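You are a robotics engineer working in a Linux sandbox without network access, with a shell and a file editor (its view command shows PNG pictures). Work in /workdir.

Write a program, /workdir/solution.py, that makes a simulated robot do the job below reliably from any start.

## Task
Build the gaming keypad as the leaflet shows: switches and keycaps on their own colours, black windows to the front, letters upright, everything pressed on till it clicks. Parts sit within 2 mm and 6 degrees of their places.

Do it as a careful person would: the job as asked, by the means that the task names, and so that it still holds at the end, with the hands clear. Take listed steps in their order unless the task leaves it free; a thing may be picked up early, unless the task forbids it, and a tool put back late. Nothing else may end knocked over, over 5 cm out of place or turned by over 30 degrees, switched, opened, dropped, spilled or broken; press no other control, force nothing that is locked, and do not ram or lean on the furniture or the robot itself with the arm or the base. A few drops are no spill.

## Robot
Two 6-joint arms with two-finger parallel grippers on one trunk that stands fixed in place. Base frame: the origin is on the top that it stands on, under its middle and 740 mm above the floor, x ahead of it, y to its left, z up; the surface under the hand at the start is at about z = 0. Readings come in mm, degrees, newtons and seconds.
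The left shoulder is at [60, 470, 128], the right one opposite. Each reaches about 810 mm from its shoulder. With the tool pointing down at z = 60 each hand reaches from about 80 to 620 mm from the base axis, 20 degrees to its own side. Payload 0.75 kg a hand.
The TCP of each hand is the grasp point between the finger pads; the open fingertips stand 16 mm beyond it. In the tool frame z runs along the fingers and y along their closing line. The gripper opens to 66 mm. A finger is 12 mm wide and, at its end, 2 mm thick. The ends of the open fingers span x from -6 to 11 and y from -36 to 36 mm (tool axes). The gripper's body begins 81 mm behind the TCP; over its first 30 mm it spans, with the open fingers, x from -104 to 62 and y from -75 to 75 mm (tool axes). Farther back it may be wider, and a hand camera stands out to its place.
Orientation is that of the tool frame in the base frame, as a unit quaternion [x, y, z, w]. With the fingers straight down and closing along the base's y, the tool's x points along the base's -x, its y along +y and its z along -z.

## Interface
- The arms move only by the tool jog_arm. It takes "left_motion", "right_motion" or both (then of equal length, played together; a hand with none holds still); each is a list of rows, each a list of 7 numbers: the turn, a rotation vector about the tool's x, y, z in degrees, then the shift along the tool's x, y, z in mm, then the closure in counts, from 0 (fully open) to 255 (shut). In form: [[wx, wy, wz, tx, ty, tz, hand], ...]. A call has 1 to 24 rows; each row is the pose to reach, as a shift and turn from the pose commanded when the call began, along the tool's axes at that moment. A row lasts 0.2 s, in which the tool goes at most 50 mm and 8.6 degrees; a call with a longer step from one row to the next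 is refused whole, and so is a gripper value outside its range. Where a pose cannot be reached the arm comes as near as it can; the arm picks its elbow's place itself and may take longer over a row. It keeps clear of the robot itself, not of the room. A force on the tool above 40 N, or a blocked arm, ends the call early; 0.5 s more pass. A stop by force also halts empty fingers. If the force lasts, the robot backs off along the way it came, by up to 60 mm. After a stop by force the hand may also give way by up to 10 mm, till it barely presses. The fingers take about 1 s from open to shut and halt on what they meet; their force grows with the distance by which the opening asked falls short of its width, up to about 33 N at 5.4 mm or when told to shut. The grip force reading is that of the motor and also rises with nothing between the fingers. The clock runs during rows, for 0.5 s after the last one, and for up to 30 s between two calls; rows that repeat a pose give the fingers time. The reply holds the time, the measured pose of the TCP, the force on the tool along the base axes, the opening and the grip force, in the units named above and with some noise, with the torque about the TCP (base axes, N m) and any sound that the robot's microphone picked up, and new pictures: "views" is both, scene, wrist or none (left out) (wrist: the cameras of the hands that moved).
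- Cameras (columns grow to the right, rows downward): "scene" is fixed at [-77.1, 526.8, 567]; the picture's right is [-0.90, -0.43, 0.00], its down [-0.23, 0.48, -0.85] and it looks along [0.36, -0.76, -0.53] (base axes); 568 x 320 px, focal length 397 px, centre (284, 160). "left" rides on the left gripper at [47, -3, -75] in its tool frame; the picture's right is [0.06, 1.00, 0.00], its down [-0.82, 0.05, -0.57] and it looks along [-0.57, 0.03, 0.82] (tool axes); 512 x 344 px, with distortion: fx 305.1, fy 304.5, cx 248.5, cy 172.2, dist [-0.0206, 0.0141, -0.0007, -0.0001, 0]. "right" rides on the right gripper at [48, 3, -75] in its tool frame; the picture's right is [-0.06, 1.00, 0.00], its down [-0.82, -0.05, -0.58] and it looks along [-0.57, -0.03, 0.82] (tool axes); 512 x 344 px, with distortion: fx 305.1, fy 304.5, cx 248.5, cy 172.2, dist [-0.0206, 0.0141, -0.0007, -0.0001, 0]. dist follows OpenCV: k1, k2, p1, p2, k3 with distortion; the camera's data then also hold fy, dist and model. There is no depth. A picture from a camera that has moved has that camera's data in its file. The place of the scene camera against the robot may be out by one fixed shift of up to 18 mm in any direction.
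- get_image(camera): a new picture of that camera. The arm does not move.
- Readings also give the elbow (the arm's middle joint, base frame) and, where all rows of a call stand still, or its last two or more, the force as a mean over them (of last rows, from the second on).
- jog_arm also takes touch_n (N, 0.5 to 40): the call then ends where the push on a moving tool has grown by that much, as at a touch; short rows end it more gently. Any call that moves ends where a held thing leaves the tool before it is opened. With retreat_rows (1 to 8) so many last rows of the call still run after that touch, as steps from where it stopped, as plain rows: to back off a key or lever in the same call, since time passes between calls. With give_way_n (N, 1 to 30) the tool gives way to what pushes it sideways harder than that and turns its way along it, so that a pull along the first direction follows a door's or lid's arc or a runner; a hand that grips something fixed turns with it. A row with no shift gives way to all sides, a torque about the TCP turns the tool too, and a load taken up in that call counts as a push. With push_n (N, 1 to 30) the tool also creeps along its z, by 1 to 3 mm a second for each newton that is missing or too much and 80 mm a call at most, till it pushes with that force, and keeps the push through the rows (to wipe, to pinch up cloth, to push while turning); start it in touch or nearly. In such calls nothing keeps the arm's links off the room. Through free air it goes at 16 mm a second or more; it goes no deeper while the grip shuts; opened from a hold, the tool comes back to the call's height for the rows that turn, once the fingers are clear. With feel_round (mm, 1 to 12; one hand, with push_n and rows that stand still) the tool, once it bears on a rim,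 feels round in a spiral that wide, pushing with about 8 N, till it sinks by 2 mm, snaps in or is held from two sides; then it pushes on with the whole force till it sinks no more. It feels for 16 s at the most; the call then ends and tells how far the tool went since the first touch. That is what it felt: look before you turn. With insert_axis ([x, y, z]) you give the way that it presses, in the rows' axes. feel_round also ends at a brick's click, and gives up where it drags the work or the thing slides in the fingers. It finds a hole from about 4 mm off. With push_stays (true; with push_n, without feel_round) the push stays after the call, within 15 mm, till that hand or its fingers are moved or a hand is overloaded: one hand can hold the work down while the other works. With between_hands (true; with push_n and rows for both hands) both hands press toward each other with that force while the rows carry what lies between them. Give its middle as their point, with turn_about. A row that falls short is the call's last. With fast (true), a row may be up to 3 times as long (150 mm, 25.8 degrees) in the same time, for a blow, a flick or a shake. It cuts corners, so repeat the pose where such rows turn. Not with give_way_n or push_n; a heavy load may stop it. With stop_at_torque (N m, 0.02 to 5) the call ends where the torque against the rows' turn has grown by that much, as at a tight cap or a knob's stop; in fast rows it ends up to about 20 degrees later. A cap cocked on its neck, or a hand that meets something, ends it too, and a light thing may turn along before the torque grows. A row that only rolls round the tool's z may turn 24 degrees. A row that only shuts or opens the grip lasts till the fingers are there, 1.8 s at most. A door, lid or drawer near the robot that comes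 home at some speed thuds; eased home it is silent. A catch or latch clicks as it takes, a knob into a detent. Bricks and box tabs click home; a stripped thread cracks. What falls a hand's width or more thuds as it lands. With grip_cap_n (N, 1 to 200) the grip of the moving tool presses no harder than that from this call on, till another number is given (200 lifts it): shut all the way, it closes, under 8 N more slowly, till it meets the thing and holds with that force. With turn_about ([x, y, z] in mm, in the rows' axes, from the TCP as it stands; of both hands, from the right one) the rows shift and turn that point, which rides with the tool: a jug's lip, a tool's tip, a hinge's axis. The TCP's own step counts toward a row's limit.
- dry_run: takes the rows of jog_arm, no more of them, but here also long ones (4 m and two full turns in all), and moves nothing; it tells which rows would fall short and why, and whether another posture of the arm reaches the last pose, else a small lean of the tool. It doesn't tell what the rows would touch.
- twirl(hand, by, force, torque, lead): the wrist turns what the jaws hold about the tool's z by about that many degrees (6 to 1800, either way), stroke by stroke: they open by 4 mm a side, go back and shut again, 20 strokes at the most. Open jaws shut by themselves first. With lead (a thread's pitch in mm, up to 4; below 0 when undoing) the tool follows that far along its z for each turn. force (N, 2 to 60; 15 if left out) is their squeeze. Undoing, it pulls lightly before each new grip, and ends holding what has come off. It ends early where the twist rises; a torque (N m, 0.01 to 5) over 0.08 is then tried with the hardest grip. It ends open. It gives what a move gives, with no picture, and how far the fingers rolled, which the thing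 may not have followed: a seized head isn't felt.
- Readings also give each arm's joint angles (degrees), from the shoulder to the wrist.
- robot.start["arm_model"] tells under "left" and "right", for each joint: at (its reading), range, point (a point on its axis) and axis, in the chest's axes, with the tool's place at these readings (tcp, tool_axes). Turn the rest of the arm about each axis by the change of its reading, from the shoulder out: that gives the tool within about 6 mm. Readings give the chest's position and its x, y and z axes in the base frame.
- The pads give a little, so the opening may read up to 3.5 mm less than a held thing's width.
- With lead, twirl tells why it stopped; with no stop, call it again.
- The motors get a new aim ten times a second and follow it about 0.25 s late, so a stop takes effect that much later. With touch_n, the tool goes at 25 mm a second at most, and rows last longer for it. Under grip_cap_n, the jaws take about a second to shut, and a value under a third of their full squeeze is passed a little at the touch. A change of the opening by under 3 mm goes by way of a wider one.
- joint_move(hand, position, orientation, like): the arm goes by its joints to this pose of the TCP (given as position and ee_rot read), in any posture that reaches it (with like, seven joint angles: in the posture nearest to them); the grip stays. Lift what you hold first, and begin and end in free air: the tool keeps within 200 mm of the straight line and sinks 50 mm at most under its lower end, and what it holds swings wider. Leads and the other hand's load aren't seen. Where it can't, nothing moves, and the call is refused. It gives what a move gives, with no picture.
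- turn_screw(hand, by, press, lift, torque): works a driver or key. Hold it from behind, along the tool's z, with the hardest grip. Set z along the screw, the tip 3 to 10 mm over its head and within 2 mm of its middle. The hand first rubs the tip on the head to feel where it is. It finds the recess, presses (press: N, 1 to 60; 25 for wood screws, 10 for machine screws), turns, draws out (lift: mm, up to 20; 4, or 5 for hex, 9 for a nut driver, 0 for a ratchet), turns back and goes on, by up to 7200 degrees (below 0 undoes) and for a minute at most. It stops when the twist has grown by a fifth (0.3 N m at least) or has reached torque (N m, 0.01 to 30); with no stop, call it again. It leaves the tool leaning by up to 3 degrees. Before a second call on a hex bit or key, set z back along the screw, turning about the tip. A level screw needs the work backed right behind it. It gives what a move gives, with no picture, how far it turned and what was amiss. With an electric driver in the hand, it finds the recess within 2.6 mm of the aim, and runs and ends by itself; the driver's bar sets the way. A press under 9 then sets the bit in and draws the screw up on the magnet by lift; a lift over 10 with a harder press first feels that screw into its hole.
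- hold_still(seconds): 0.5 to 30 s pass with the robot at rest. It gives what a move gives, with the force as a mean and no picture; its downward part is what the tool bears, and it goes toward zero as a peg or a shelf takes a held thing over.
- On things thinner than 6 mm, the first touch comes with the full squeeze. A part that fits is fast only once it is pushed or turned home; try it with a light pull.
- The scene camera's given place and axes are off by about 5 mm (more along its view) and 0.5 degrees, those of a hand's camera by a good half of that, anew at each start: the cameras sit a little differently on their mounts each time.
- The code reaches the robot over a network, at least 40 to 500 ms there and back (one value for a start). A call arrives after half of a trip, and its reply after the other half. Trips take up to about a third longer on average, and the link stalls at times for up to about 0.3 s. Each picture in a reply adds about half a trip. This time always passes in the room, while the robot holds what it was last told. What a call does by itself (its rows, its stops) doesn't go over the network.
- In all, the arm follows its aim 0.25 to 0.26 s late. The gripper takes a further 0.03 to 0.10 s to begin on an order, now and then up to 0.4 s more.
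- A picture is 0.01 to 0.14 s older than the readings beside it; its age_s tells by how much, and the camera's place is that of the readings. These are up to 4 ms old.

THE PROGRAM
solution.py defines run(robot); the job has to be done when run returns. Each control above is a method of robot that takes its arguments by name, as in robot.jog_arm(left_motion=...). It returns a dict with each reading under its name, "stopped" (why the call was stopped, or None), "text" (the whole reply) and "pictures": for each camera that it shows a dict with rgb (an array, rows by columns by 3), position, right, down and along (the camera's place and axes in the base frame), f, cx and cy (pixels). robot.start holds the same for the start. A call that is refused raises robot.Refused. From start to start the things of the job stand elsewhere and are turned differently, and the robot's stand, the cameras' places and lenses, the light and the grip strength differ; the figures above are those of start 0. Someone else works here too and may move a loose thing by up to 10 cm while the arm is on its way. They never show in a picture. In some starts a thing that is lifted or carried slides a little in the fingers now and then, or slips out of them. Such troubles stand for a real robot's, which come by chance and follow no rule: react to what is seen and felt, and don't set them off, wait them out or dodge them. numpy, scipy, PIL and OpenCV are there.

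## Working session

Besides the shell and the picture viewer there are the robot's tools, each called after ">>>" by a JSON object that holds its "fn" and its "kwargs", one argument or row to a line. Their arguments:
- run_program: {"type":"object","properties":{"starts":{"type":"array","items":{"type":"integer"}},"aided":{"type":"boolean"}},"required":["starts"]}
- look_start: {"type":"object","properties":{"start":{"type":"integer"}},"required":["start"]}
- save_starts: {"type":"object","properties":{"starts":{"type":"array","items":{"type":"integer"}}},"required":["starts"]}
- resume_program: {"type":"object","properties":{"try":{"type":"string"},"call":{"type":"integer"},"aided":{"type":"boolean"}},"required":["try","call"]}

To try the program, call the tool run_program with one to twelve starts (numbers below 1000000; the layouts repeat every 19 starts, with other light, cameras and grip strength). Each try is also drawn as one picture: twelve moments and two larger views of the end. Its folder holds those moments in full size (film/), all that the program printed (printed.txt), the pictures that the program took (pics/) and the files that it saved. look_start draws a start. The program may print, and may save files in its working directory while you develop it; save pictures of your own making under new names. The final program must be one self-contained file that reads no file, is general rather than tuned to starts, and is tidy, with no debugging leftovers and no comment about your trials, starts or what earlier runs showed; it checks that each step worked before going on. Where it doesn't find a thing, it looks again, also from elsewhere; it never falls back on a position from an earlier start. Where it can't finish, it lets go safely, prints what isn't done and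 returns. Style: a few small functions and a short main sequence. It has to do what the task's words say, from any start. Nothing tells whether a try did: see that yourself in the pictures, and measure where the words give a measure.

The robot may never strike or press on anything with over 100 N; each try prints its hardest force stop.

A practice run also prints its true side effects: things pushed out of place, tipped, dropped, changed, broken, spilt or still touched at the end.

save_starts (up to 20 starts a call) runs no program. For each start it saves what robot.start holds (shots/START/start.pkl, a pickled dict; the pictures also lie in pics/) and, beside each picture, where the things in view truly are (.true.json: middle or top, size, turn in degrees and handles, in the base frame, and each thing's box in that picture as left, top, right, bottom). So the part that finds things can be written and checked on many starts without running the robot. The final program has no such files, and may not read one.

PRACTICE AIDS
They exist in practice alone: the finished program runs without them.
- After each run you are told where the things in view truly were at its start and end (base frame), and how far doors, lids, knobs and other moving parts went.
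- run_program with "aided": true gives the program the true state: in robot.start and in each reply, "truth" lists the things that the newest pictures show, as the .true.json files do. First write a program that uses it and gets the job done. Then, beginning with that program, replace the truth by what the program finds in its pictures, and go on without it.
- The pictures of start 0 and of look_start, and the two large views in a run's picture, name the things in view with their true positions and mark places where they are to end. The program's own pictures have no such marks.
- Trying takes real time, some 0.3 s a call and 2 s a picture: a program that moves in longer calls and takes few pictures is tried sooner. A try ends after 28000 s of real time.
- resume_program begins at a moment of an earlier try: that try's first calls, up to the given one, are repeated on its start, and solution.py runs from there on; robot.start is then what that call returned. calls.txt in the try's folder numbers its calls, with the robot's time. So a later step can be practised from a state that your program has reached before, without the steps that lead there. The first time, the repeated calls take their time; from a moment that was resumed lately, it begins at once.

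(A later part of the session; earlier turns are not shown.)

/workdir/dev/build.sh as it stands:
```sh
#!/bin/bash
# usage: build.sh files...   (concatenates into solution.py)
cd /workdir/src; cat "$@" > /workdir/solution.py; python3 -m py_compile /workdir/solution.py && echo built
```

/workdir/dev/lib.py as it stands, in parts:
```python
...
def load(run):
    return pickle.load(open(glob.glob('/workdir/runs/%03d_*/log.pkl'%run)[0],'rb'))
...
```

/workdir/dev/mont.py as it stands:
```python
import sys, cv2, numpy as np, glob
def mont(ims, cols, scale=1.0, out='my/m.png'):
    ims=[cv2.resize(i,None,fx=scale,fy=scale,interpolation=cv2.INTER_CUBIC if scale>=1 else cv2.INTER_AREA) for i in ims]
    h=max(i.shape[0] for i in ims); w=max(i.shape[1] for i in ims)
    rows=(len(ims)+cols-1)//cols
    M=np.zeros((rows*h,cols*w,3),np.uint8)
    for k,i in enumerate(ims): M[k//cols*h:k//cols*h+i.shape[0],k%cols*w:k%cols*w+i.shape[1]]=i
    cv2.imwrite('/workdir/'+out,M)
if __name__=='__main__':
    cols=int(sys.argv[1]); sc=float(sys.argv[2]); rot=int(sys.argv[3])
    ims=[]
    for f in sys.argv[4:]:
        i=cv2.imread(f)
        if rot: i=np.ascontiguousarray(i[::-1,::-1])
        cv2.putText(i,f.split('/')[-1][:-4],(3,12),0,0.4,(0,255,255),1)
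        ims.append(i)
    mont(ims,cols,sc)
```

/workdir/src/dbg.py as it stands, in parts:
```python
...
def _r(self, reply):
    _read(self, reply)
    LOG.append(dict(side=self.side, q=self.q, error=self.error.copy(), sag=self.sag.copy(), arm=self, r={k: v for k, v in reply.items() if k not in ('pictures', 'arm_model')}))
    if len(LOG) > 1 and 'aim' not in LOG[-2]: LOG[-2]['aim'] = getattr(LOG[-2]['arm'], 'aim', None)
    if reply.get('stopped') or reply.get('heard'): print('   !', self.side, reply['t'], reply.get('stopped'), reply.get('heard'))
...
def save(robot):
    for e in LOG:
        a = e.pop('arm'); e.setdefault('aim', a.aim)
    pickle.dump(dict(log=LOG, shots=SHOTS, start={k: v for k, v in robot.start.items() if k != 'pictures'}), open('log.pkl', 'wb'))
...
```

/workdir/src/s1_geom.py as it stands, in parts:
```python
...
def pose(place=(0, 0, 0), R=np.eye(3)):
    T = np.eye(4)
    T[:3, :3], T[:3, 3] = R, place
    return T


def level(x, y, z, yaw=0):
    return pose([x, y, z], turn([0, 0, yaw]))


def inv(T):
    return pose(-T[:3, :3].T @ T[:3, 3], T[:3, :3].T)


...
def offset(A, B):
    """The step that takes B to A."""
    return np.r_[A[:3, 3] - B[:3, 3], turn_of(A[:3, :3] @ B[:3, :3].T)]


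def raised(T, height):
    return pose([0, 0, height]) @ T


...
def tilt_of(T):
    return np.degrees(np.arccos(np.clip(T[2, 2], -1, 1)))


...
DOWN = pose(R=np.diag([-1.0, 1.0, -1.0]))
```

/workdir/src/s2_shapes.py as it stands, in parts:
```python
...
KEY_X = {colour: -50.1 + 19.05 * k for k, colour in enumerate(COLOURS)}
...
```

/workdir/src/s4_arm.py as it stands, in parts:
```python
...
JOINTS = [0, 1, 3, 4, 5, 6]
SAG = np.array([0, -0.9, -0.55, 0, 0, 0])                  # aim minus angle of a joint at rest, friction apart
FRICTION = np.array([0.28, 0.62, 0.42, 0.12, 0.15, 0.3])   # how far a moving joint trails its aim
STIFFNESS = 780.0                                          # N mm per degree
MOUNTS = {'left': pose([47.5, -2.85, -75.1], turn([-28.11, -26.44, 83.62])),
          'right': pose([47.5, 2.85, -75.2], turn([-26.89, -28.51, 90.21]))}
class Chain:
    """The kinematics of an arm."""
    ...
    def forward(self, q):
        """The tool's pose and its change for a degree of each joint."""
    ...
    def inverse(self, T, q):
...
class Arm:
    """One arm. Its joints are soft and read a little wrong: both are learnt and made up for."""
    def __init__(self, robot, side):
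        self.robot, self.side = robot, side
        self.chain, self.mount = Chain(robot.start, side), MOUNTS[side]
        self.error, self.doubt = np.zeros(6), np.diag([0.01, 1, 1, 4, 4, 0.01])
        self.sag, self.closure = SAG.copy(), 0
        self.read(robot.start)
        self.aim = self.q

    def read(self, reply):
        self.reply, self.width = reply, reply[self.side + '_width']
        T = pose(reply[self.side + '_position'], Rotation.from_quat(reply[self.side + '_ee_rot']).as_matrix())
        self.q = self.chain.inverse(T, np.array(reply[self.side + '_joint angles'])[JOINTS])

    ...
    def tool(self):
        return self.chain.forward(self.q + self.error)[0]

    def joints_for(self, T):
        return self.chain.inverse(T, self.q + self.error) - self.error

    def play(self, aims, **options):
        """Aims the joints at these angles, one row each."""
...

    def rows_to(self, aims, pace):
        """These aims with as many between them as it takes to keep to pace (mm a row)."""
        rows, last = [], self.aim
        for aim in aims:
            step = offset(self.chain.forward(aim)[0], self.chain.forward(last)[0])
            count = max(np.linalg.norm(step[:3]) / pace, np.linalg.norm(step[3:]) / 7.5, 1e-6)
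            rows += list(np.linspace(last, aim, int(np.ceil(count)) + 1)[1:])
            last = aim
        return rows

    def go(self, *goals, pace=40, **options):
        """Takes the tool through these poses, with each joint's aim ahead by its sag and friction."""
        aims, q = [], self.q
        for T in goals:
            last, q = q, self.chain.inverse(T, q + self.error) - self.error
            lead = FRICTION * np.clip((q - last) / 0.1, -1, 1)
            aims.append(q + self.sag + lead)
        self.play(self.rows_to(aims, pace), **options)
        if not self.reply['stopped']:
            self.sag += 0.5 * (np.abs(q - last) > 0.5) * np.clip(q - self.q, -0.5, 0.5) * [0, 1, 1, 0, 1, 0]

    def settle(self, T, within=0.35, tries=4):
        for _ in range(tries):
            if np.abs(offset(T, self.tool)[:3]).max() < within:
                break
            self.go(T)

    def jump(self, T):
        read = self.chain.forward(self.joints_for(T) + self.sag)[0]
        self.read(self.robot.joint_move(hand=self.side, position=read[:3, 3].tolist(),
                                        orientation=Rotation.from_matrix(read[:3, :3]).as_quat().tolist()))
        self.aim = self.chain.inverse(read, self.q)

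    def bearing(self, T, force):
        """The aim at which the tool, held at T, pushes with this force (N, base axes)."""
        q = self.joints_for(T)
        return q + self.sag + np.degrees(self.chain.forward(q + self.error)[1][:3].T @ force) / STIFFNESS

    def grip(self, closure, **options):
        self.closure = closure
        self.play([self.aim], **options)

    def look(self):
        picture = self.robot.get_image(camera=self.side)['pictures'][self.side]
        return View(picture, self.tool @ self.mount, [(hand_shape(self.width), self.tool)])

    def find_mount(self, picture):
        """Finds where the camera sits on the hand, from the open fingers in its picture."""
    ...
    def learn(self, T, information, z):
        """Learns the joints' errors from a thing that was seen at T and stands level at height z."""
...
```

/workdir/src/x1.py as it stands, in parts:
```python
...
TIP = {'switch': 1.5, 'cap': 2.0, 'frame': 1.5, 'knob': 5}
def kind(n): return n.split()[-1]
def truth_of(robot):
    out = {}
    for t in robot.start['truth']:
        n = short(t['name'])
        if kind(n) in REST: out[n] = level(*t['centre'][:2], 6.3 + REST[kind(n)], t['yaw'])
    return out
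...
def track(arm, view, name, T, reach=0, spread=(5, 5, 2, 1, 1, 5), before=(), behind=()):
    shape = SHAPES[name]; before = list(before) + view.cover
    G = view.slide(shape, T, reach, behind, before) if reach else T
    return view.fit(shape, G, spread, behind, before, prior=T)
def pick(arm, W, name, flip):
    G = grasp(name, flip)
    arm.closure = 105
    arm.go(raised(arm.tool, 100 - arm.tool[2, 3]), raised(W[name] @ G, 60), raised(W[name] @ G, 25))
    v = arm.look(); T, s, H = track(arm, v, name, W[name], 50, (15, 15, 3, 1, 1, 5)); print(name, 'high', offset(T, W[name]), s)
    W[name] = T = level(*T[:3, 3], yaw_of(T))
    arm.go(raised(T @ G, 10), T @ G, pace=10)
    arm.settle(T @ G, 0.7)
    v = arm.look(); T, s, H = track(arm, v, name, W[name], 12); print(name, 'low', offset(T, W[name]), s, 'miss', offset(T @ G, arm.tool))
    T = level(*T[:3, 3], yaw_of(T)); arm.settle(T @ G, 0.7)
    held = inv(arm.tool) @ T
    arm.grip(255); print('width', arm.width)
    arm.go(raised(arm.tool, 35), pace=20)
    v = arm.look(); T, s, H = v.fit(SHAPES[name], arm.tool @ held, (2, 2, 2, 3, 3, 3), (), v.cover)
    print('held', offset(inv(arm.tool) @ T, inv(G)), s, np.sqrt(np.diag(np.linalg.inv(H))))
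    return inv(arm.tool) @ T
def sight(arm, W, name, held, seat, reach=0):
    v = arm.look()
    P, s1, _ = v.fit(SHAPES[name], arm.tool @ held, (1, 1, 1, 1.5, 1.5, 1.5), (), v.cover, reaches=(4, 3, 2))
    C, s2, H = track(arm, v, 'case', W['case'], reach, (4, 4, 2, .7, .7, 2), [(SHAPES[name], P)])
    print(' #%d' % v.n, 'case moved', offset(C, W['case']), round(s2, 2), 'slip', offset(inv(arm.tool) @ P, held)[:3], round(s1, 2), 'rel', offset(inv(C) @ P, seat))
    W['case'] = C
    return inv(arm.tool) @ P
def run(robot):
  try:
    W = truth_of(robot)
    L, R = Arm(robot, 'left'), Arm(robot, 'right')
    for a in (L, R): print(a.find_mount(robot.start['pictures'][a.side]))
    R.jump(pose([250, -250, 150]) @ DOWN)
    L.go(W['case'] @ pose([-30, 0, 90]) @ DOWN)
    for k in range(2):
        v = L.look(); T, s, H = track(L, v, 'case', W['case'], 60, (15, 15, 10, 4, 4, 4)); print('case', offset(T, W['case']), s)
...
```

View /workdir/my/m.png

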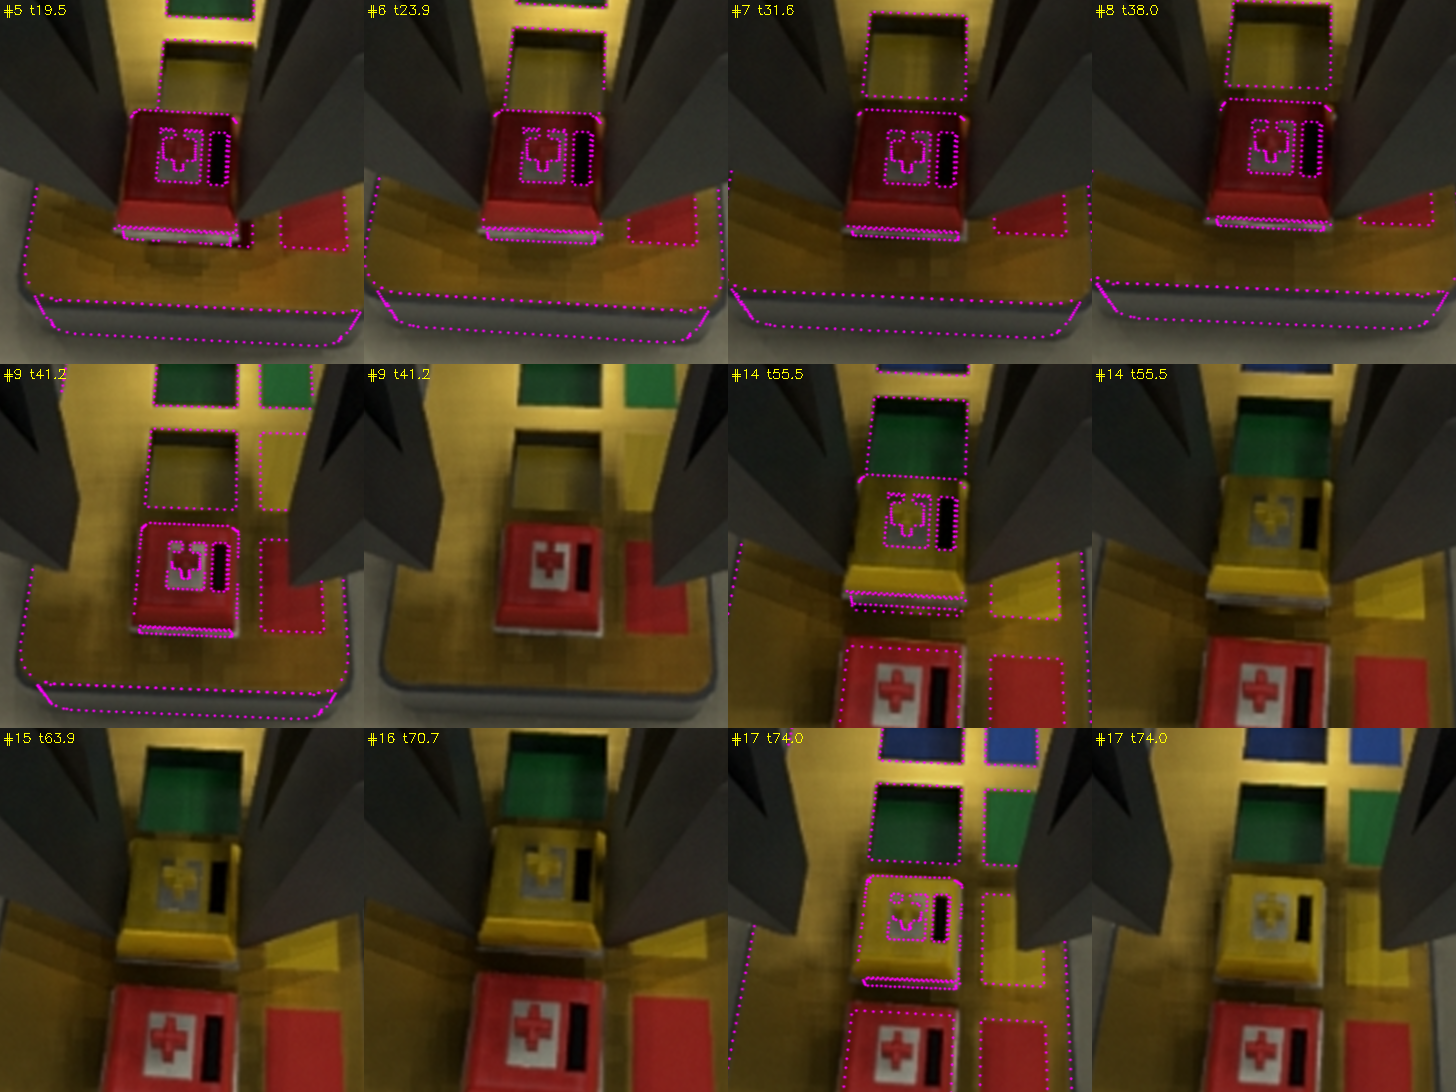

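```bash
cd /workdir; python3 - <<'E'
exec(open('dev/lib.py').read())
D=load(8); ch=Chain(D['start'],'left'); last=None
for e in D['log']:
    if e['side']!='left': continue
    r=e['r']; T,J=ch.forward(e['q'])
    tau=np.degrees(J[:3].T@np.array(r['left_wrist_force']))/1000+J[3:].T@np.array(r['left_wrist_torque'])
    if 16<r['t']<72: print(r['t'],'dq',(e['q']-last),'aim-q',e['aim']-e['q'],'tau',tau,'sag',e['sag'][[1,2,4]],r.get('heard') or '')
    last=e['q']
print([e['r']['text'] for e in D['log'] if e['r'].get('heard')=='pop'][0][:1200])
E
```

```text
16.4 dq [ 0.12 -0.06  0.02 -0.27  0.17  0.87] aim-q [ 0.01  0.46  0.13  0.46 -0.15 -0.42] tau [-0.32 -0.08  0.24 -0.16  0.15  0.01] sag [-0.05 -0.22  0.04] 
17.5 dq [-0.06 -5.15 -3.09  0.16  7.86 -0.33] aim-q [ 0.06 -0.18 -0.6  -0.07  0.04  0.08] tau [ 0.12  0.48  0.49  0.08  0.02 -0.02] sag [-0.05 -0.22  0.04] 
19.5 dq [  9.83  24.7  -29.2    0.67   4.66   8.51] aim-q [ 0.21  0.24  0.28  0.23 -0.06  0.35] tau [-0.03 -0.18  0.02  0.01  0.12 -0.01] sag [ 0.2  -0.2  -0.03] 
20.7 dq [ 0.38  0.73 -0.27 -0.39 -0.14  1.2 ] aim-q [ 0.48  0.25 -0.49  0.02  0.2   0.5 ] tau [-0.38  0.02  0.94 -0.17  0.6  -0.02] sag [-0.05 -0.17  0.03] 
21.5 dq [ 0.14  0.04 -0.03  0.02  0.46 -0.02] aim-q [ 0.34 -1.03  0.38  0.23 -0.13  0.53] tau [-0.01  0.1  -0.2   0.   -0.2  -0.04] sag [-0.05 -0.17  0.03] 
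22.2 dq [-0.02 -0.04 -0.05 -0.15  0.01  0.46] aim-q [ 0.25 -0.99  0.43  0.38 -0.44  0.06] tau [-0.24 -0.29 -0.95 -0.08 -0.51 -0.04] sag [-0.05 -0.17  0.03] 
23.1 dq [ 0.   -0.07  0.16  0.1  -0.6  -0.14] aim-q [ 0.3  -0.92  0.26  0.28  0.16 -0.4 ] tau [ 0.31  0.06 -0.7   0.13 -0.48 -0.01] sag [-0.05 -0.17  0.03] 
23.9 dq [ 0.08 -0.07  0.02 -0.1   0.56  0.06] aim-q [ 0.21 -0.85 -0.11  0.38 -0.1  -0.45] tau [-0.31  0.25  0.   -0.09 -0.14  0.04] sag [-0.05 -0.17  0.03] 
24.8 dq [ 0.12  0.44 -0.52 -0.32  0.4  -0.62] aim-q [ 0.31  0.29 -0.45  0.32  0.06 -0.5 ] tau [-0.23  0.28  1.11 -0.05  0.58  0.05] sag [-0.05 -0.17  0.03] 
25.6 dq [ 0.03  0.08 -0.12  0.19  0.23 -0.38] aim-q [ 0.09 -1.03  0.51  0.25 -0.46 -0.12] tau [-0.29  0.08 -0.55 -0.12 -0.41  0.02] sag [-0.05 -0.17  0.03] 
26.4 dq [-0.   -0.08  0.04 -0.14 -0.41  0.22] aim-q [ 0.01 -0.95  0.47  0.39 -0.06  0.25] tau [ 0.01 -0.29 -1.2   0.02 -0.65 -0.02] sag [-0.05 -0.17  0.03] 
27.1 dq [-0.02 -0.12  0.23  0.   -0.11 -0.02] aim-q [ 0.03 -0.83  0.23  0.39  0.3  -0.16] tau [-0.2   0.32 -0.61 -0.01 -0.54  0.05] sag [-0.05 -0.17  0.03] 
27.9 dq [-0.01  0.04 -0.1  -0.03  0.79  0.09] aim-q [ 0.09 -0.87 -0.15  0.42 -0.43 -0.2 ] tau [ 0.56  0.84  0.76  0.2   0.15 -0.04] sag [-0.05 -0.17  0.03] 
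29.5 dq [ 0.04 -0.06  0.14  0.11 -0.94 -0.28] aim-q [ 0.08 -0.09  0.35  0.3  -0.12 -0.15] tau [-0.03 -0.5  -0.78  0.02 -0.31  0.03] sag [-0.05 -0.17  0.03] 
30.9 dq [ 0.    0.33  0.32 -0.07 -0.51  0.18] aim-q [-0.04  0.47  0.17  0.38  0.05  0.27] tau [ 0.49 -0.4  -0.25  0.14 -0.05 -0.05] sag [-0.05 -0.17  0.03] 
31.6 dq [ 0.01  0.17 -0.06  0.04  0.    0.15] aim-q [-0.06  0.44  0.25  0.33 -0.28 -0.28] tau [-0.31 -1.23 -0.68 -0.16  0.08  0.02] sag [-0.05 -0.17  0.03] snap
32.8 dq [-0.02  0.    0.02 -0.   -0.02 -0.02] aim-q [0.02 1.53 0.8  0.   0.04 0.02] tau [ 0.36 -5.83 -3.49  0.25  0.18  0.02] sag [-0.05 -0.17  0.03] 
34.0 dq [ 0.13  0.2  -0.15 -0.33  0.15  0.13] aim-q [-0.13  2.91  1.95  0.34 -0.15 -0.13] tau [ -0.42 -10.83  -7.25  -0.14  -0.11  -0.03] sag [-0.05 -0.17  0.03] 
35.6 dq [-0.02  0.15  0.08  0.04 -0.12 -0.05] aim-q [0. 0. 0. 0. 0. 0.] tau [ 0.27 -1.12 -0.62  0.05 -0.   -0.02] sag [-0.05 -0.17  0.03] pop
38.0 dq [ 0.    0.01  0.01  0.   -0.02 -0.  ] aim-q [0. 0. 0. 0. 0. 0.] tau [-0.13 -1.22 -0.76 -0.03 -0.05  0.02] sag [-0.05 -0.17  0.03] 
39.0 dq [-0.   -0.01 -0.01 -0.    0.02  0.  ] aim-q [ 0.   -0.04 -0.16  0.    0.01 -0.  ] tau [0.07 0.33 0.28 0.06 0.06 0.02] sag [-0.05 -0.17  0.03] 
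40.0 dq [ 0.01 -0.05  0.06 -0.04 -0.11  0.03] aim-q [-0.01  0.01 -0.22  0.04  0.12 -0.03] tau [-0.23  0.03  0.08 -0.08  0.05  0.01] sag [-0.05 -0.17  0.03] 
41.2 dq [ 0.05 -1.52 -1.73 -0.18  3.65 -0.03] aim-q [-0.05 -0.95 -0.38  0.22 -0.16 -0.13] tau [-0.02  1.1   0.67 -0.07 -0.07 -0.02] sag [-0.05 -0.17  0.03] 
43.6 dq [-13.14 -15.94  23.58   1.06  -9.6  -11.99] aim-q [-0.15  0.81  0.14 -0.3   0.08  0.15] tau [-0.02 -0.39 -0.63  0.01 -0.17  0.01] sag [-0.19 -0.06 -0.14] 
45.2 dq [-2.03  3.96  0.59 -0.03 -4.01 -2.08] aim-q [ 0.01  0.33  0.44 -0.28 -0.03  0.14] tau [ 0.11 -0.56 -0.78  0.09 -0.2   0.02] sag [-0.   -0.17  0.04] 
45.9 dq [-0.02 -0.43  0.22 -0.16 -0.01  0.01] aim-q [ 0.05 -0.62  0.32 -0.24  0.29  0.43] tau [ 0.03  0.3  -0.74 -0.03 -0.61 -0.04] sag [-0.15 -0.08  0.08] 
46.7 dq [-0.01 -0.01  0.14  0.   -0.13 -0.02] aim-q [ 0.11  0.63 -0.33 -0.24  0.43  0.44] tau [-0.22 -0.45 -0.17 -0.13  0.11 -0.04] sag [-0.15 -0.08  0.08] 
48.0 dq [ 0.01  0.12 -0.03  0.01  0.14  0.  ] aim-q [ 0.1   0.52 -0.3  -0.25  0.29  0.44] tau [-0.09 -0.68  0.02  0.03  0.29  0.05] sag [-0.15 -0.08  0.08] 
49.2 dq [ 0.01 -4.25 -2.56  0.07  6.69 -0.05] aim-q [-0.01 -0.63 -0.74 -0.09  0.47  0.09] tau [-0.04  0.5   0.31 -0.06 -0.11  0.01] sag [-0.15 -0.08  0.08] 
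51.2 dq [ 16.38  20.53 -27.    -0.66   8.27  15.64] aim-q [-0.07  0.29  0.43  0.18  0.15  0.21] tau [-0.2  -0.47 -0.6  -0.06 -0.18 -0.04] sag [-0.08 -0.2   0.2 ] 
52.4 dq [ 0.14  0.51  0.36 -0.56 -0.7   0.84] aim-q [ 0.28 -0.05  1.06 -0.09 -0.59  0.33] tau [-0.12 -0.4  -0.41 -0.06 -0.08 -0.04] sag [-0.2  -0.09  0.25] 
53.2 dq [ 0.06 -0.39  0.81 -0.11 -0.75  0.18] aim-q [-0.07 -0.86  0.5   0.17 -0.09 -0.07] tau [ 0.12  0.18 -0.9   0.01 -0.67 -0.01] sag [-0.2   0.16 -0.  ] 
54.0 dq [-0.01 -0.   -0.01  0.04  0.12 -0.03] aim-q [-0.23 -0.44 -0.24  0.22  0.05 -0.43] tau [-0.    0.44  0.22  0.01 -0.09  0.02] sag [-0.2   0.12  0.03] 
54.7 dq [-0.01  0.   -0.05 -0.    0.05 -0.  ] aim-q [-0.2  -0.42 -0.15  0.22 -0.18 -0.42] tau [0.18 0.51 0.7  0.09 0.24 0.05] sag [-0.2   0.12  0.03] 
55.5 dq [ 0.02  0.01 -0.02 -0.04 -0.1   0.03] aim-q [-0.2  -0.46  0.09  0.26 -0.13 -0.46] tau [-0.27 -0.14 -0.32 -0.12 -0.15  0.02] sag [-0.2   0.12  0.03] 
56.5 dq [-0.5  -0.92  1.56  0.87 -1.86 -0.92] aim-q [-0.38 -0.91  0.43  0.61 -0.14 -0.58] tau [ 0.28  0.23 -0.65  0.12 -0.52  0.01] sag [-0.2   0.12  0.03] 
57.2 dq [-0.06 -0.   -0.14  0.16  0.22 -0.13] aim-q [-0.32 -0.91 -0.33  0.45 -0.26 -0.45] tau [ 0.14  0.49  0.03  0.06 -0.18  0.01] sag [-0.25  0.07  0.02] 
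58.0 dq [-0.07 -0.04  0.02  0.2  -0.16 -0.16] aim-q [-0.1  -0.85  0.19  0.25 -0.21 -0.29] tau [-0.47  0.66 -0.19 -0.19 -0.41  0.01] sag [-0.25  0.07  0.02] 
58.8 dq [ 0.08 -0.03  0.06 -0.15 -0.47  0.22] aim-q [ 0.01 -0.56  0.03  0.4   0.28 -0.18] tau [ 0.33  0.18 -0.81  0.16 -0.59  0.02] sag [-0.25  0.07  0.02] 
59.5 dq [-0.01 -0.03 -0.02 -0.01  0.78 -0.07] aim-q [-0.21 -0.32 -0.22  0.41 -0.22 -0.44] tau [0.14 0.59 0.8  0.02 0.3  0.02] sag [-0.25  0.07  0.02] 
61.3 dq [-0.03  0.11  0.36  0.1  -0.97 -0.02] aim-q [-0.16  0.46  0.24  0.32  0.13 -0.42] tau [ 0.28 -0.64 -0.72  0.12 -0.28 -0.02] sag [-0.25  0.07  0.02] 
62.5 dq [-0.05  0.21 -0.09  0.2   0.07 -0.31] aim-q [-0.03  0.43 -0.37  0.12 -0.08 -0.12] tau [ 0.16  0.29  0.99  0.08  0.53 -0.  ] sag [-0.25  0.07  0.15] 
63.9 dq [ 0.03 -0.01  0.22 -0.19 -0.4   0.43] aim-q [ 0.08  0.61  0.4   0.19 -0.06  0.05] tau [ 0.07 -1.7  -1.06  0.02  0.04 -0.03] sag [-0.25  0.07  0.15] snap
65.1 dq [-0.01  0.09  0.02  0.   -0.11 -0.01] aim-q [ 0.01  1.31  1.06 -0.    0.26  0.01] tau [ 0.19 -6.16 -4.65  0.22 -0.48  0.04] sag [-0.25  0.07  0.15] 
66.5 dq [-0.01  0.04  0.18 -0.04 -0.32 -0.01] aim-q [0.01 3.01 1.91 0.04 0.47 0.01] tau [ -0.03 -10.49  -7.25   0.13  -0.43   0.  ] sag [-0.25  0.07  0.15] 
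68.0 dq [ 0.11  0.15  0.08 -0.2  -0.05  0.2 ] aim-q [0. 0. 0. 0. 0. 0.] tau [-0.05  0.18  0.41 -0.    0.17  0.02] sag [-0.25  0.07  0.15] pop
70.7 dq [-0.    0.03 -0.03 -0.    0.   -0.17] aim-q [0. 0. 0. 0. 0. 0.] tau [ 0.21 -0.51 -0.26  0.13  0.03 -0.02] sag [-0.25  0.07  0.15] 
71.8 dq [-0.02 -0.02  0.01  0.04  0.12 -0.03] aim-q [ 0.02 -0.23  0.05 -0.04  0.03  0.03] tau [ 0.44  0.22 -0.19  0.17 -0.2  -0.01] sag [-0.25  0.07  0.15] 
t: 35.6
left_position: [244.5, 108.7, 38.5]
left_ee_rot: [0.704, 0.71, -0.006, -0.026]
left_wrist_force: [-0.7, 0.0, 2.6]
left_wrist_torque: [-0.05, -0.1, -0.02]
left_width: 14.5
left_gripper_force: 27.2
left_joint angles: [62.2, 19.6, 0.0, 101.0, 1.7, 62.1, -28.3]
left_elbow: [134.4, 331.3, 393.8]
right_position: [250.1, -249.0, 151.3]
right_ee_rot: [-0.001, 1.0, 0.001, 0.003]
right_wrist_force: [0.9, 0.4, 0.5]
right_wrist_torque: [-0.03, 0.01, 0.02]
right_width: 65.9
right_gripper_force: 0.1
right_joint angles: [49.4, -10.8, 0.0, 116.9, -0.2, 73.7, 49.3]
right_elbow: [62.7, -466.9, 432.9]
left joints allow a turn about the tool's z of: [140.0, -200.0]
chest position: [-0.0, 0.0, 128.0]
chest axes: [[1.0, 0.0, 0.0], [0.0, 1.0, 0.0], [0.0, 0.0, 1.0]]
heard: pop
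stops so far: 1, the hardest at 42 N
stopped in row 4 (left hand): the force on the tool passed its limit at 42 N (the readings are from after the stop); the commanded pose is now the measured one
```

```bash
cd /workdir/src
python3 - <<'E'
s=open('s4_arm.py').read()
s=s.replace('''SAG = np.array([0, -0.9, -0.55, 0, 0, 0])                  # aim minus angle of a joint at rest, friction apart
FRICTION = np.array([0.28, 0.62, 0.42, 0.12, 0.15, 0.3])   # how far a moving joint trails its aim
STIFFNESS = 780.0                                          # N mm per degree
''','''LEADS = np.array([[-0.25, -1.1, -0.65, -0.25, -0.25, -0.4],    # aim minus angle of each joint, on its way down
                  [0.25, 0.2, 0.2, 0.25, 0.25, 0.4]])          # and on its way up
STIFFNESS = np.array([3000, 3700, 3700, 1500, 1500, 800])      # N mm per degree
''')
s=s.replace("self.sag, self.closure = SAG.copy(), 0","self.leads, self.closure = LEADS.copy(), 0")
a=s.index("    def go(self"); b=s.index("    def settle(")
s=s[:a]+'''    def go(self, *goals, pace=40, **options):
        """Takes the tool through these poses, with each joint's aim ahead by its sag and friction."""
        aims, q = [], self.q
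        for T in goals:
            last, q = q, self.chain.inverse(T, q + self.error) - self.error
            way = np.sign(q - last) * (np.abs(q - last) > 0.05)
            aims.append(q + self.leads.mean(0) + way * (self.leads[1] - self.leads[0]) / 2)
        rows = self.rows_to(aims, pace)
        before = rows[-2] if len(rows) > 1 else self.aim
        if np.abs(q - last).max() > 2:
            rows[-1:] = [before + share * (rows[-1] - before) for share in (0.65, 0.92, 1)]
        self.play(rows, **options)
        if not self.reply['stopped'] and pace:
            lesson = np.clip(0.7 * (q - self.q), -0.25, 0.25)
            self.leads = np.clip(self.leads + lesson * [way < 0, way > 0], LEADS - 1.2, LEADS + 1.2)

'''+s[b:]
s=s.replace("self.joints_for(T) + self.sag","self.joints_for(T) + self.leads.mean(0)")
s=s.replace("return q + self.sag + np.degrees","return q + self.leads.mean(0) + np.degrees")
open('s4_arm.py','w').write(s)
d=open('dbg.py').read().replace("sag=self.sag.copy()","leads=self.leads.copy()"); open('dbg.py','w').write(d)
s=open('x1.py').read()
s=s[:s.index("def run(robot)")]+'''
def study(arm, W):
    arm.go(W['case'] @ pose([-30, 0, 90]) @ DOWN)
    for k in range(2):
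        v = arm.look(); T, s, H = track(arm, v, 'case', W['case'], 60, (15, 15, 10, 4, 4, 4)); print('case', offset(T, W['case']), s)
        rel = inv(arm.tool) @ T; arm.learn(T, H, 22.8); W['case'] = arm.tool @ rel; print(arm.error, W['case'][:3, 3], tilt_of(W['case']))
        if k == 0: arm.go(W['case'] @ pose([-10, 0, 65]) @ DOWN)
def trial(A, W, name, flip, seat, free, offs):
    held = pick(A, W, name, flip)
    def at(h, o=(0, 0, 0)): return W['case'] @ level(o[0], o[1], 0, 0) @ raised(seat, h) @ level(0, 0, 0, o[2]) @ inv(held)
    A.go(raised(A.tool, 90 - A.tool[2, 3]), at(35), at(free + 8))
    held = sight(A, W, name, held, seat, 24)
    for o in offs:
        print('== try', o)
        A.go(at(free + 2, o), pace=5); A.settle(at(free + 2, o)); print(offset(at(free + 2, o), A.tool))
        held = sight(A, W, name, held, seat)
        A.settle(at(free + 1.5, o), 0.3, 3); print(offset(at(free + 1.5, o), A.tool))
        leads = A.leads.copy(); heard = []
        for h in (free - 1, free - 4):
            A.go(at(h, o), pace=2); A.leads = leads.copy(); heard.append(A.reply.get('heard')); print(h, offset(inv(W['case']) @ A.tool @ held, seat), A.reply[A.side + '_wrist_force'])
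        for f in (5, 9, 14):
            if 'snap' in heard: break
            A.play(A.rows_to([A.bearing(A.tool, [0, 0, -f])], 3)); heard.append(A.reply.get('heard')); print('f', f, offset(inv(W['case']) @ A.tool @ held, seat), A.reply[A.side + '_wrist_force'], A.width)
        held = sight(A, W, name, held, seat)
        A.play(A.rows_to([A.bearing(A.tool, [0, 0, 0])], 10))
        if 'snap' in heard: break
    A.grip(150 if kind(name) == 'switch' else 135); A.go(raised(A.tool, 20), pace=10)
    v = A.look(); C, s, H = track(A, v, 'case', W['case']); P, s1, _ = track(A, v, name, C @ seat, 0, (2, 2, 3, 5, 5, 5))
    print('end', offset(inv(C) @ P, seat), s, s1); W['case'] = C
def run(robot):
  try:
    W = truth_of(robot)
    L, R = Arm(robot, 'left'), Arm(robot, 'right')
    for a in (L, R): print(a.find_mount(robot.start['pictures'][a.side]))
    R.jump(pose([250, -250, 150]) @ DOWN)
    study(L, W)
    trial(L, W, 'red switch', 0, pose([KEY_X['red'], 0, 0]), 5, [(2.5, 0, 0), (1.8, 0, 0), (1.2, 0, 0), (.6, 0, 0), (0, 0, 0)])
    trial(L, W, 'green switch', 0, pose([KEY_X['green'], 0, 0]), 5, [(0, 1.8, 0), (0, 1.2, 0), (0, .6, 0), (0, 0, 0)])
    trial(L, W, 'blue switch', 0, pose([KEY_X['blue'], 0, 0]), 5, [(0, 0, 6), (0, 0, 3), (0, 0, 0)])
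    L.go(raised(L.tool, 60), pose([250, 300, 150]) @ DOWN)
    W = truth_of(robot); study(R, W)
    trial(R, W, 'red cap', 1, pose([KEY_X['red'], 0, 6.5]), 4, [(0, 0, 0), (0, 0, 0)])
    trial(R, W, 'green cap', 1, pose([KEY_X['green'], 0, 6.5]), 4, [(1.8, 0, 0), (1.2, 0, 0), (.6, 0, 0), (0, 0, 0)])
    trial(R, W, 'blue cap', 1, pose([KEY_X['blue'], 0, 6.5]), 4, [(0, 1.8, 0), (0, 1.2, 0), (0, .6, 0), (0, 0, 0)])
  finally:
    save(robot)
'''
open('x1.py','w').write(s)
E
../dev/build.sh s[0-4]*.py dbg.py x1.py
```

```text
built
```

>>> {"fn": "run_program", "kwargs": {
  "starts": [3],
  "aided": true
}}

```text
start 3: the program crashed; ended at 139 s after 141 calls; force stops 0; side effects: pad cap red is still touched; picture: runs/009_start3/film.png
truly, at the start (base frame, mm): keypad case middle [243.0, 56.0, 23.0], turned -89.0 degrees; red key switch middle [222.0, 255.0, 14.0], turned -89.0 degrees; yellow key switch middle [269.0, 233.0, 14.0], turned -89.0 degrees; green key switch middle [224.0, 165.0, 14.0], turned -89.0 degrees; blue key switch middle [270.0, 188.0, 14.0], turned -89.0 degrees; white key switch middle [208.0, 214.0, 14.0], turned -9.0 degrees; red keycap middle [277.0, -76.0, 11.0], turned -89.0 degrees; yellow keycap middle [228.0, -42.0, 11.0], turned 96.0 degrees; green keycap middle [278.0, -121.0, 11.0], turned -89.0 degrees; blue keycap middle [231.0, -145.0, 11.0], turned -89.0 degrees; white keycap middle [213.0, -105.0, 11.0], turned -148.0 degrees; keypad top frame middle [325.0, 57.0, 17.0], turned -89.0 degrees; volume knob middle [280.0, 150.0, 14.0], turned 176.0 degrees; small beige work board middle [281.0, 56.0, 7.0], turned -89.0 degrees; keypad leaflet middle [528.0, 74.0, 133.0], turned -96.0 degrees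; red t-shirt middle [463.0, 413.0, 44.0]
truly, at the end (base frame, mm): keypad case middle [243.0, 56.0, 23.0], turned -89.0 degrees; red key switch middle [242.0, 106.0, 25.0], turned -89.0 degrees; yellow key switch middle [269.0, 233.0, 14.0], turned -89.0 degrees; green key switch middle [243.0, 67.0, 25.0], turned -89.0 degrees; blue key switch middle [244.0, 48.0, 25.0], turned -84.0 degrees; white key switch middle [208.0, 214.0, 14.0], turned -9.0 degrees; red keycap middle [276.0, -77.0, 46.0], turned -87.0 degrees; yellow keycap middle [228.0, -42.0, 11.0], turned 96.0 degrees; green keycap middle [278.0, -121.0, 11.0], turned -89.0 degrees; blue keycap middle [231.0, -145.0, 11.0], turned -89.0 degrees; white keycap middle [213.0, -105.0, 11.0], turned -148.0 degrees; keypad top frame middle [326.0, 57.0, 17.0], turned -89.0 degrees; volume knob middle [280.0, 150.0, 14.0], turned 176.0 degrees; small beige work board middle [282.0, 56.0, 7.0], turned -89.0 degrees; red t-shirt middle [463.0, 413.0, 44.0]; keypad leaflet middle [528.0, 74.0, 133.0], turned -96.0 degrees
797422 [0.08 0.15 0.32 0.46 0.7  0.49]
 #23 case moved [ 0.59 -0.21 -0.1   0.1  -0.46 -0.02] 0.59 slip [ 0.38  0.01 -0.67] 0.71 rel [-1.12 -0.51 12.69  0.05 -0.3   0.36]
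== try (0, 0, 6)
[ 0.39 -0.59  1.17 -0.06  0.11  0.15]
 #24 case moved [-0.15  0.08  0.07 -0.07 -0.38 -0.01] 0.59 slip [ 0.05  0.01 -0.11] 0.77 rel [-0.57 -0.14  5.86 -0.14  0.15  5.77]
[ 0.92  0.51  0.22 -0.13  0.01  0.06]
4 [ 0.21  0.    4.25 -0.23 -0.09  5.92] [-0.5, 1.6, 3.5]
   ! left 107.9 None snap
1 [ 0.05  0.15  0.78  0.01 -0.03  5.82] [0.4, 0.9, 6.7]
 #25 case moved [ 0.12  0.06  0.09 -0.05 -0.33  0.15] 0.58 slip [-0.71  0.03  0.92] 0.7 rel [ 0.83  0.08 -0.23 -0.13 -2.54  5.1 ]
end [ 0.36 -0.06  0.72 -1.08 -1.58  4.37] 0.6177257646824624 0.7772634903748938
case [-0.7   6.01 -2.44  1.13 -0.05  2.55] 0.651083395844378
[ 0.   -0.23  0.03 -0.33  1.24  0.  ] [242.05  56.38  22.83] 0.048427392359091694
case [-0.11 -0.49  0.19 -0.24 -0.17  0.04] 0.642836187280558
[ 0.   -0.22  0.04 -0.21  1.16  0.  ] [241.52  56.35  22.9 ] 0.13363569176305848
red cap high [-3.12  0.23  0.92 -1.67 -0.5   2.9 ] 0.7649384971560509
red cap low [ 0.08 -0.53  1.01 -2.03 -0.07  0.61] 0.7118207262707428 miss [-0.11  1.13  1.64 -1.82 -0.32  0.45]
width 16.1
held [-0.02 -0.13  2.05  0.42  4.34 -1.34] 0.8505995683842745 [0.11 0.14 0.25 0.63 0.8  0.52]
Traceback (most recent call last):
  File "solution.py", line 599, in run
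    trial(R, W, 'red cap', 1, pose([KEY_X['red'], 0, 6.5]), 4, [(0, 0, 0), (0, 0, 0)])
    ~~~~~^^^^^^^^^^^^^^^^^^^^^^^^^^^^^^^^^^^^^^^^^^^^^^^^^^^^^^^^^^^^^^^^^^^^^^^^^^^^^
  File "solution.py", line 568, in trial
    A.go(raised(A.tool, 90 - A.tool[2, 3]), at(35), at(free + 8))
    ~~~~^^^^^^^^^^^^^^^^^^^^^^^^^^^^^^^^^^^^^^^^^^^^^^^^^^^^^^^^^
  File "solution.py", line 441, in go
    self.play(rows, **options)
    ~~~~~~~~~^^^^^^^^^^^^^^^^^
  File "solution.py", line 414, in play
    self.read(self.robot.jog_arm(**{self.side + '_motion': rows}, **options))
              ~~~~~~~~~~~~~~~~~~^^^^^^^^^^^^^^^^^^^^^^^^^^^^^^^^^^^^^^^^^^^^
Refused: row 2 steps farther than a row can; nothing moved
```

```bash
cd /workdir; cat runs/009_start3/printed.txt | head -75 | cut -c1-150
```

```text
0.6720610369039531
0.6975152854699579
case [-1.8   6.33 -1.63  0.28  3.06  0.46] 0.7933548727553015
[ 0.   -0.11 -0.17 -2.4  -1.1   0.  ] [254.49  61.06  23.16] 0.39558398829320013
case [ 0.29 -0.5  -0.01  0.04 -0.5   0.07] 0.7661547206824253
[ 0.   -0.06 -0.2  -2.34 -1.13  0.  ] [254.63  60.2   22.94] 0.06250921246688446
red switch high [8.54 4.36 1.9  0.4  0.14 0.11] 0.7872966261055506
red switch low [ 0.23 -0.53 -0.09 -0.44 -0.39  0.31] 0.6848092866864455 miss [-0.15  0.22 -0.48 -0.19 -0.65 -0.05]
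width 14.0
held [ 0.04  0.15 -1.01 -1.09  1.07 -1.95] 0.6727661681499277 [0.09 0.16 0.34 0.49 0.77 0.53]
 #5 case moved [-0.81 -0.62  0.44  0.28 -0.16  0.03] 0.66 slip [ 0.01  0.03 -0.04] 0.68 rel [-0.59  0.32 12.6   0.11 -0.92 -0.58]
== try (2.5, 0, 0)
[-0.22  0.33 -0.02  0.05 -0.12 -0.3 ]
 #6 case moved [ 0.16 -0.18 -0.29 -0.18  0.17  0.02] 0.67 slip [-0.14 -0.07  0.3 ] 0.69 rel [ 2.83 -0.08  7.16 -0.59  0.29  0.04]
[-0.62  1.4  -0.36  0.47  0.12  0.06]
4 [ 3.96  1.62  5.79  0.44 -0.33  0.1 ] [0.8, 0.4, 8.4]
1 [ 4.    1.52  5.68  0.43 -0.49 -0.15] [0.1, 0.1, 14.4]
f 5 [ 4.41  1.51  5.79  0.43 -0.49 -0.14] [-0.4, 0.9, 7.3] 13.9
f 9 [ 4.54  1.62  5.7   0.51 -0.57 -0.07] [-0.2, -0.1, 10.2] 13.9
f 14 [ 4.54  1.72  5.7   0.51 -0.57 -0.07] [-0.7, 0.1, 15.1] 13.9
 #7 case moved [ 0.29  0.   -0.04 -0.01 -0.37  0.07] 0.68 slip [ 0.02  0.05 -0.06] 0.66 rel [ 4.52  1.57  5.81  0.6  -0.67 -0.35]
== try (1.8, 0, 0)
[-0.49 -0.28  0.16 -0.   -0.02  0.09]
 #8 case moved [-0.24  0.16  0.11  0.11  0.27 -0.1 ] 0.66 slip [-0.03  0.03 -0.01] 0.7 rel [ 1.7   0.65  6.64  0.48 -0.29 -0.08]
[ 0.38  0.01  0.79 -0.12  0.25 -0.  ]
4 [ 2.21 -0.31  5.56 -0.08 -0.19 -0.07] [-1.3, 2.2, 7.9]
1 [ 2.68  0.29  5.57 -0.   -0.44  0.  ] [-0.5, 1.6, 13.6]
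f 5 [ 2.58  0.39  5.77  0.   -0.43  0.01] [1.0, 1.5, 6.4] 13.9
f 9 [ 2.78  0.49  5.67  0.   -0.43  0.01] [0.6, 0.1, 10.4] 13.9
f 14 [ 2.48  0.69  5.56 -0.   -0.43  0.09] [-0.4, 0.2, 13.8] 13.9
 #9 case moved [ 0.02 -0.    0.18  0.04 -0.21  0.04] 0.66 slip [-0.09 -0.06  0.15] 0.72 rel [ 2.57  0.65  5.21 -0.64 -0.63 -0.29]
== try (1.2, 0, 0)
[-1.17  0.41 -0.59  0.11  0.42  0.05]
 #10 case moved [-0.3  -0.5  -0.   -0.16  0.08 -0.11] 0.69 slip [-0.01  0.04 -0.03] 0.71 rel [ 1.2   1.53  7.74  0.78 -0.17  0.14]
[ 0.25 -0.55 -0.41 -0.27 -0.1  -0.07]
4 [ 1.19  0.14  5.44  0.05 -0.06 -0.27] [-0.5, 0.8, 3.8]
1 [ 1.05  0.14  5.24  0.06  0.1  -0.02] [-1.3, 2.6, 9.3]
f 5 [ 1.15  0.24  5.34  0.06  0.1  -0.02] [-0.4, 0.2, 6.7] 13.9
f 9 [ 1.15  0.34  5.34  0.06  0.1  -0.02] [0.2, 0.3, 6.5] 13.9
   ! left 57.4 None snap
f 14 [-0.92  0.31  0.93 -0.1   0.75 -0.12] [2.3, -0.8, 8.9] 13.9
 #11 case moved [ 0.11  0.51 -0.09  0.19  0.24  0.02] 0.64 slip [-0.31  0.16  0.02] 0.65 rel [-0.09  0.35  0.83  1.21 -3.04  0.41]
end [-0.47  0.08  1.68  1.62 -1.17 -0.33] 0.6750917829719291 0.7739971612548159
green switch high [10.02  4.18  2.06  0.57  0.17  0.58] 0.783478190510682
green switch low [-0.04 -0.35 -1.21  0.74  0.63 -1.15] 0.7733673625230151 miss [ 0.46 -0.14 -1.06  0.73  0.67 -1.08]
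width 14.3
held [-1.12  0.17 -0.74 -0.51  1.07 -0.51] 0.7996030105251347 [0.07 0.14 0.3  0.46 0.65 0.45]
 #16 case moved [ 1.18  0.2   0.43  0.01 -0.47  0.19] 0.68 slip [ 0.21 -0.01 -0.31] 0.78 rel [-0.38  0.72 13.04 -0.48  0.18 -0.11]
== try (0, 1.8, 0)
[ 1.72 -0.95  1.29 -0.22  0.06  0.25]
 #17 case moved [-0.06  0.13 -0.24 -0.02 -0.13 -0.03] 0.66 slip [ 0.05 -0.01 -0.17] 0.79 rel [-0.96  0.18  6.12 -0.1  -0.2  -0.32]
[-0.61  0.09 -0.86  0.04  0.07 -0.02]
4 [-0.34  2.02  5.06  0.14 -0.13 -0.  ] [-2.0, 1.0, 3.4]
1 [ 0.82  0.5   1.72 -0.19  0.03  0.07] [-1.1, 0.4, 1.6]
f 5 [ 0.25  0.3   1.31 -0.26  0.27  0.07] [-0.9, 1.0, 1.2] 14.3
   ! left 82.5 None snap
f 9 [ 0.26  0.39  0.31 -0.27  0.27  0.07] [0.3, -1.5, 6.5] 14.3
 #18 case moved [ 0.25 -0.02 -0.02  0.11 -0.27  0.04] 0.66 slip [-0.37 -0.14  0.15] 0.73 rel [ 0.6   0.    0.15 -1.7  -3.41 -0.23]
end [ 0.41 -0.18  0.46 -0.57 -1.25 -0.43] 0.6492267143738956 0.7921260080406567
blue switch high [10.32  4.94  2.12  0.49 -0.04  0.73] 0.8028480259871361
blue switch low [-0.15 -0.31 -0.58  0.65  0.29 -0.83] 0.750791907162731 miss [ 0.05 -0.73 -0.24  0.86  0.12 -1.2 ]
width 13.9
held [-1.42  0.09  0.1  -0.19  1.46 -0.38] 0.7652525735797422 [0.08 0.15 0.32 0.46 0.7  0.49]
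 #23 case moved [ 0.59 -0.21 -0.1   0.1  -0.46 -0.02] 0.59 slip [ 0.38  0.01 -0.67] 0.71 rel [-1.12 -0.51 12.69  0.05 -0.3   0.36]
== try (0, 0, 6)
[ 0.39 -0.59  1.17 -0.06  0.11  0.15]
 #24 case moved [-0.15  0.08  0.07 -0.07 -0.38 -0.01] 0.59 slip [ 0.05  0.01 -0.11] 0.77 rel [-0.57 -0.14  5.86 -0.14  0.15  5.77]
[ 0.92  0.51  0.22 -0.13  0.01  0.06]
4 [ 0.21  0.    4.25 -0.23 -0.09  5.92] [-0.5, 1.6, 3.5]
   ! left 107.9 None snap
1 [ 0.05  0.15  0.78  0.01 -0.03  5.82] [0.4, 0.9, 6.7]
 #25 case moved [ 0.12  0.06  0.09 -0.05 -0.33  0.15] 0.58 slip [-0.71  0.03  0.92] 0.7 rel [ 0.83  0.08 -0.23 -0.13 -2.54  5.1 ]
end [ 0.36 -0.06  0.72 -1.08 -1.58  4.37] 0.6177257646824624 0.7772634903748938
case [-0.7   6.01 -2.44  1.13 -0.05  2.55] 0.651083395844378
[ 0.   -0.23  0.03 -0.33  1.24  0.  ] [242.05  56.38  22.83] 0.048427392359091694
```

```bash
cd /workdir/src
python3 - <<'E'
s=open('s4_arm.py').read()
a=s.index("    def rows_to(self"); b=s.index("    def go(self")
s=s[:a]+'''    def rows_to(self, aims, pace):
        """These aims with as many between them as it takes to keep to pace (mm a row)."""
        rows = []
        for last, aim in zip([self.aim, *aims], aims):
            speeds = np.array([self.chain.forward(q)[1] @ (aim - last) for q in np.linspace(last, aim, 5)])
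            count = np.linalg.norm(speeds.reshape(5, 2, 3), axis=2).max(0) / [pace, 7.8]
            rows += list(np.linspace(last, aim, int(count.max()) + 2)[1:])
        return rows

'''+s[b:]
open('s4_arm.py','w').write(s)
s=open('x1.py').read()
s=s[:s.index("def run(robot)")]+'''
def run(robot):
  try:
    st = pickle.loads(START); st.update({k: v for k, v in robot.start.items()}); robot.start = st
    W = {n: level(*p) for n, p in W0.items()}
    L, R = Arm(robot, 'left'), Arm(robot, 'right')
    L.mount, R.mount = np.array(MO[0]), np.array(MO[1]); L.error = np.array([0, -0.06, -0.2, -2.34, -1.13, 0]); R.error = np.array([0, -0.22, 0.04, -0.21, 1.16, 0])
    R.jump(pose([250, -50, 130]) @ DOWN)
    study(R, W)
    trial(R, W, 'red cap', 1, pose([KEY_X['red'], 0, 6.5]), 4, [(0, 0, 0), (0, 0, 0)])
    trial(R, W, 'green cap', 1, pose([KEY_X['green'], 0, 6.5]), 4, [(2, 0, 0), (1.2, 0, 0), (.6, 0, 0), (0, 0, 0)])
    trial(R, W, 'blue cap', 1, pose([KEY_X['blue'], 0, 6.5]), 4, [(0, 2, 0), (0, 1.2, 0), (0, .6, 0), (0, 0, 0)])
    trial(R, W, 'frame', 1, pose([0, 0, 0]), 17, [(0, 0, 0), (0, 0, 0)])
  finally:
    save(robot)
'''
open('x1.py','w').write(s)
E
cd /workdir; grep -n "" runs/009_start3/calls.txt | sed -n '112,130p' | cut -c1-150
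```

```text
112:112 104.6 s jog_arm
113:113 106.8 s jog_arm
114:114 107.9 s jog_arm
115:115 108.0 s get_image
116:116 108.9 s jog_arm
117:117 109.9 s jog_arm
118:118 111.4 s jog_arm
119:119 111.5 s get_image
120:120 115.4 s jog_arm
121:121 119.0 s jog_arm
122:122 119.0 s get_image
123:123 121.2 s jog_arm
124:124 121.2 s get_image
125:125 126.9 s jog_arm
126:126 128.5 s jog_arm
127:127 128.6 s get_image
128:128 130.1 s jog_arm
129:129 130.8 s jog_arm
130:130 131.6 s jog_arm
```

```bash
cd /workdir/src
python3 - <<'E'
s=open('x1.py').read()
s=s.replace('''    st = pickle.loads(START); st.update({k: v for k, v in robot.start.items()}); robot.start = st
    W = {n: level(*p) for n, p in W0.items()}
''','''    print(list(robot.start))
    st = pickle.load(open('/workdir/shots/3/start.pkl', 'rb')); pics = st['pictures']; now = dict(robot.start)
    st['truth'] = json.load(open('/workdir/shots/3/pics/000_scene.true.json'))['things']; robot.start = st
    W = truth_of(robot); W['frame'][2, 3] = 13.3
''')
s=s.replace("L.mount, R.mount = np.array(MO[0]), np.array(MO[1]);","L.find_mount(pics['left']); R.find_mount(pics['right']); L.read(now); R.read(now);")
s=s.replace("def kind(n)","import json\ndef kind(n)")
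s=s.replace("arm.closure = 105","arm.closure = 0 if name == 'frame' else 105").replace("A.grip(150 if kind(name) == 'switch' else 135)","A.grip({'switch': 150, 'frame': 0}.get(kind(name), 135))")
open('x1.py','w').write(s)
E
../dev/build.sh s[0-4]*.py dbg.py x1.py
```

```text
built
```

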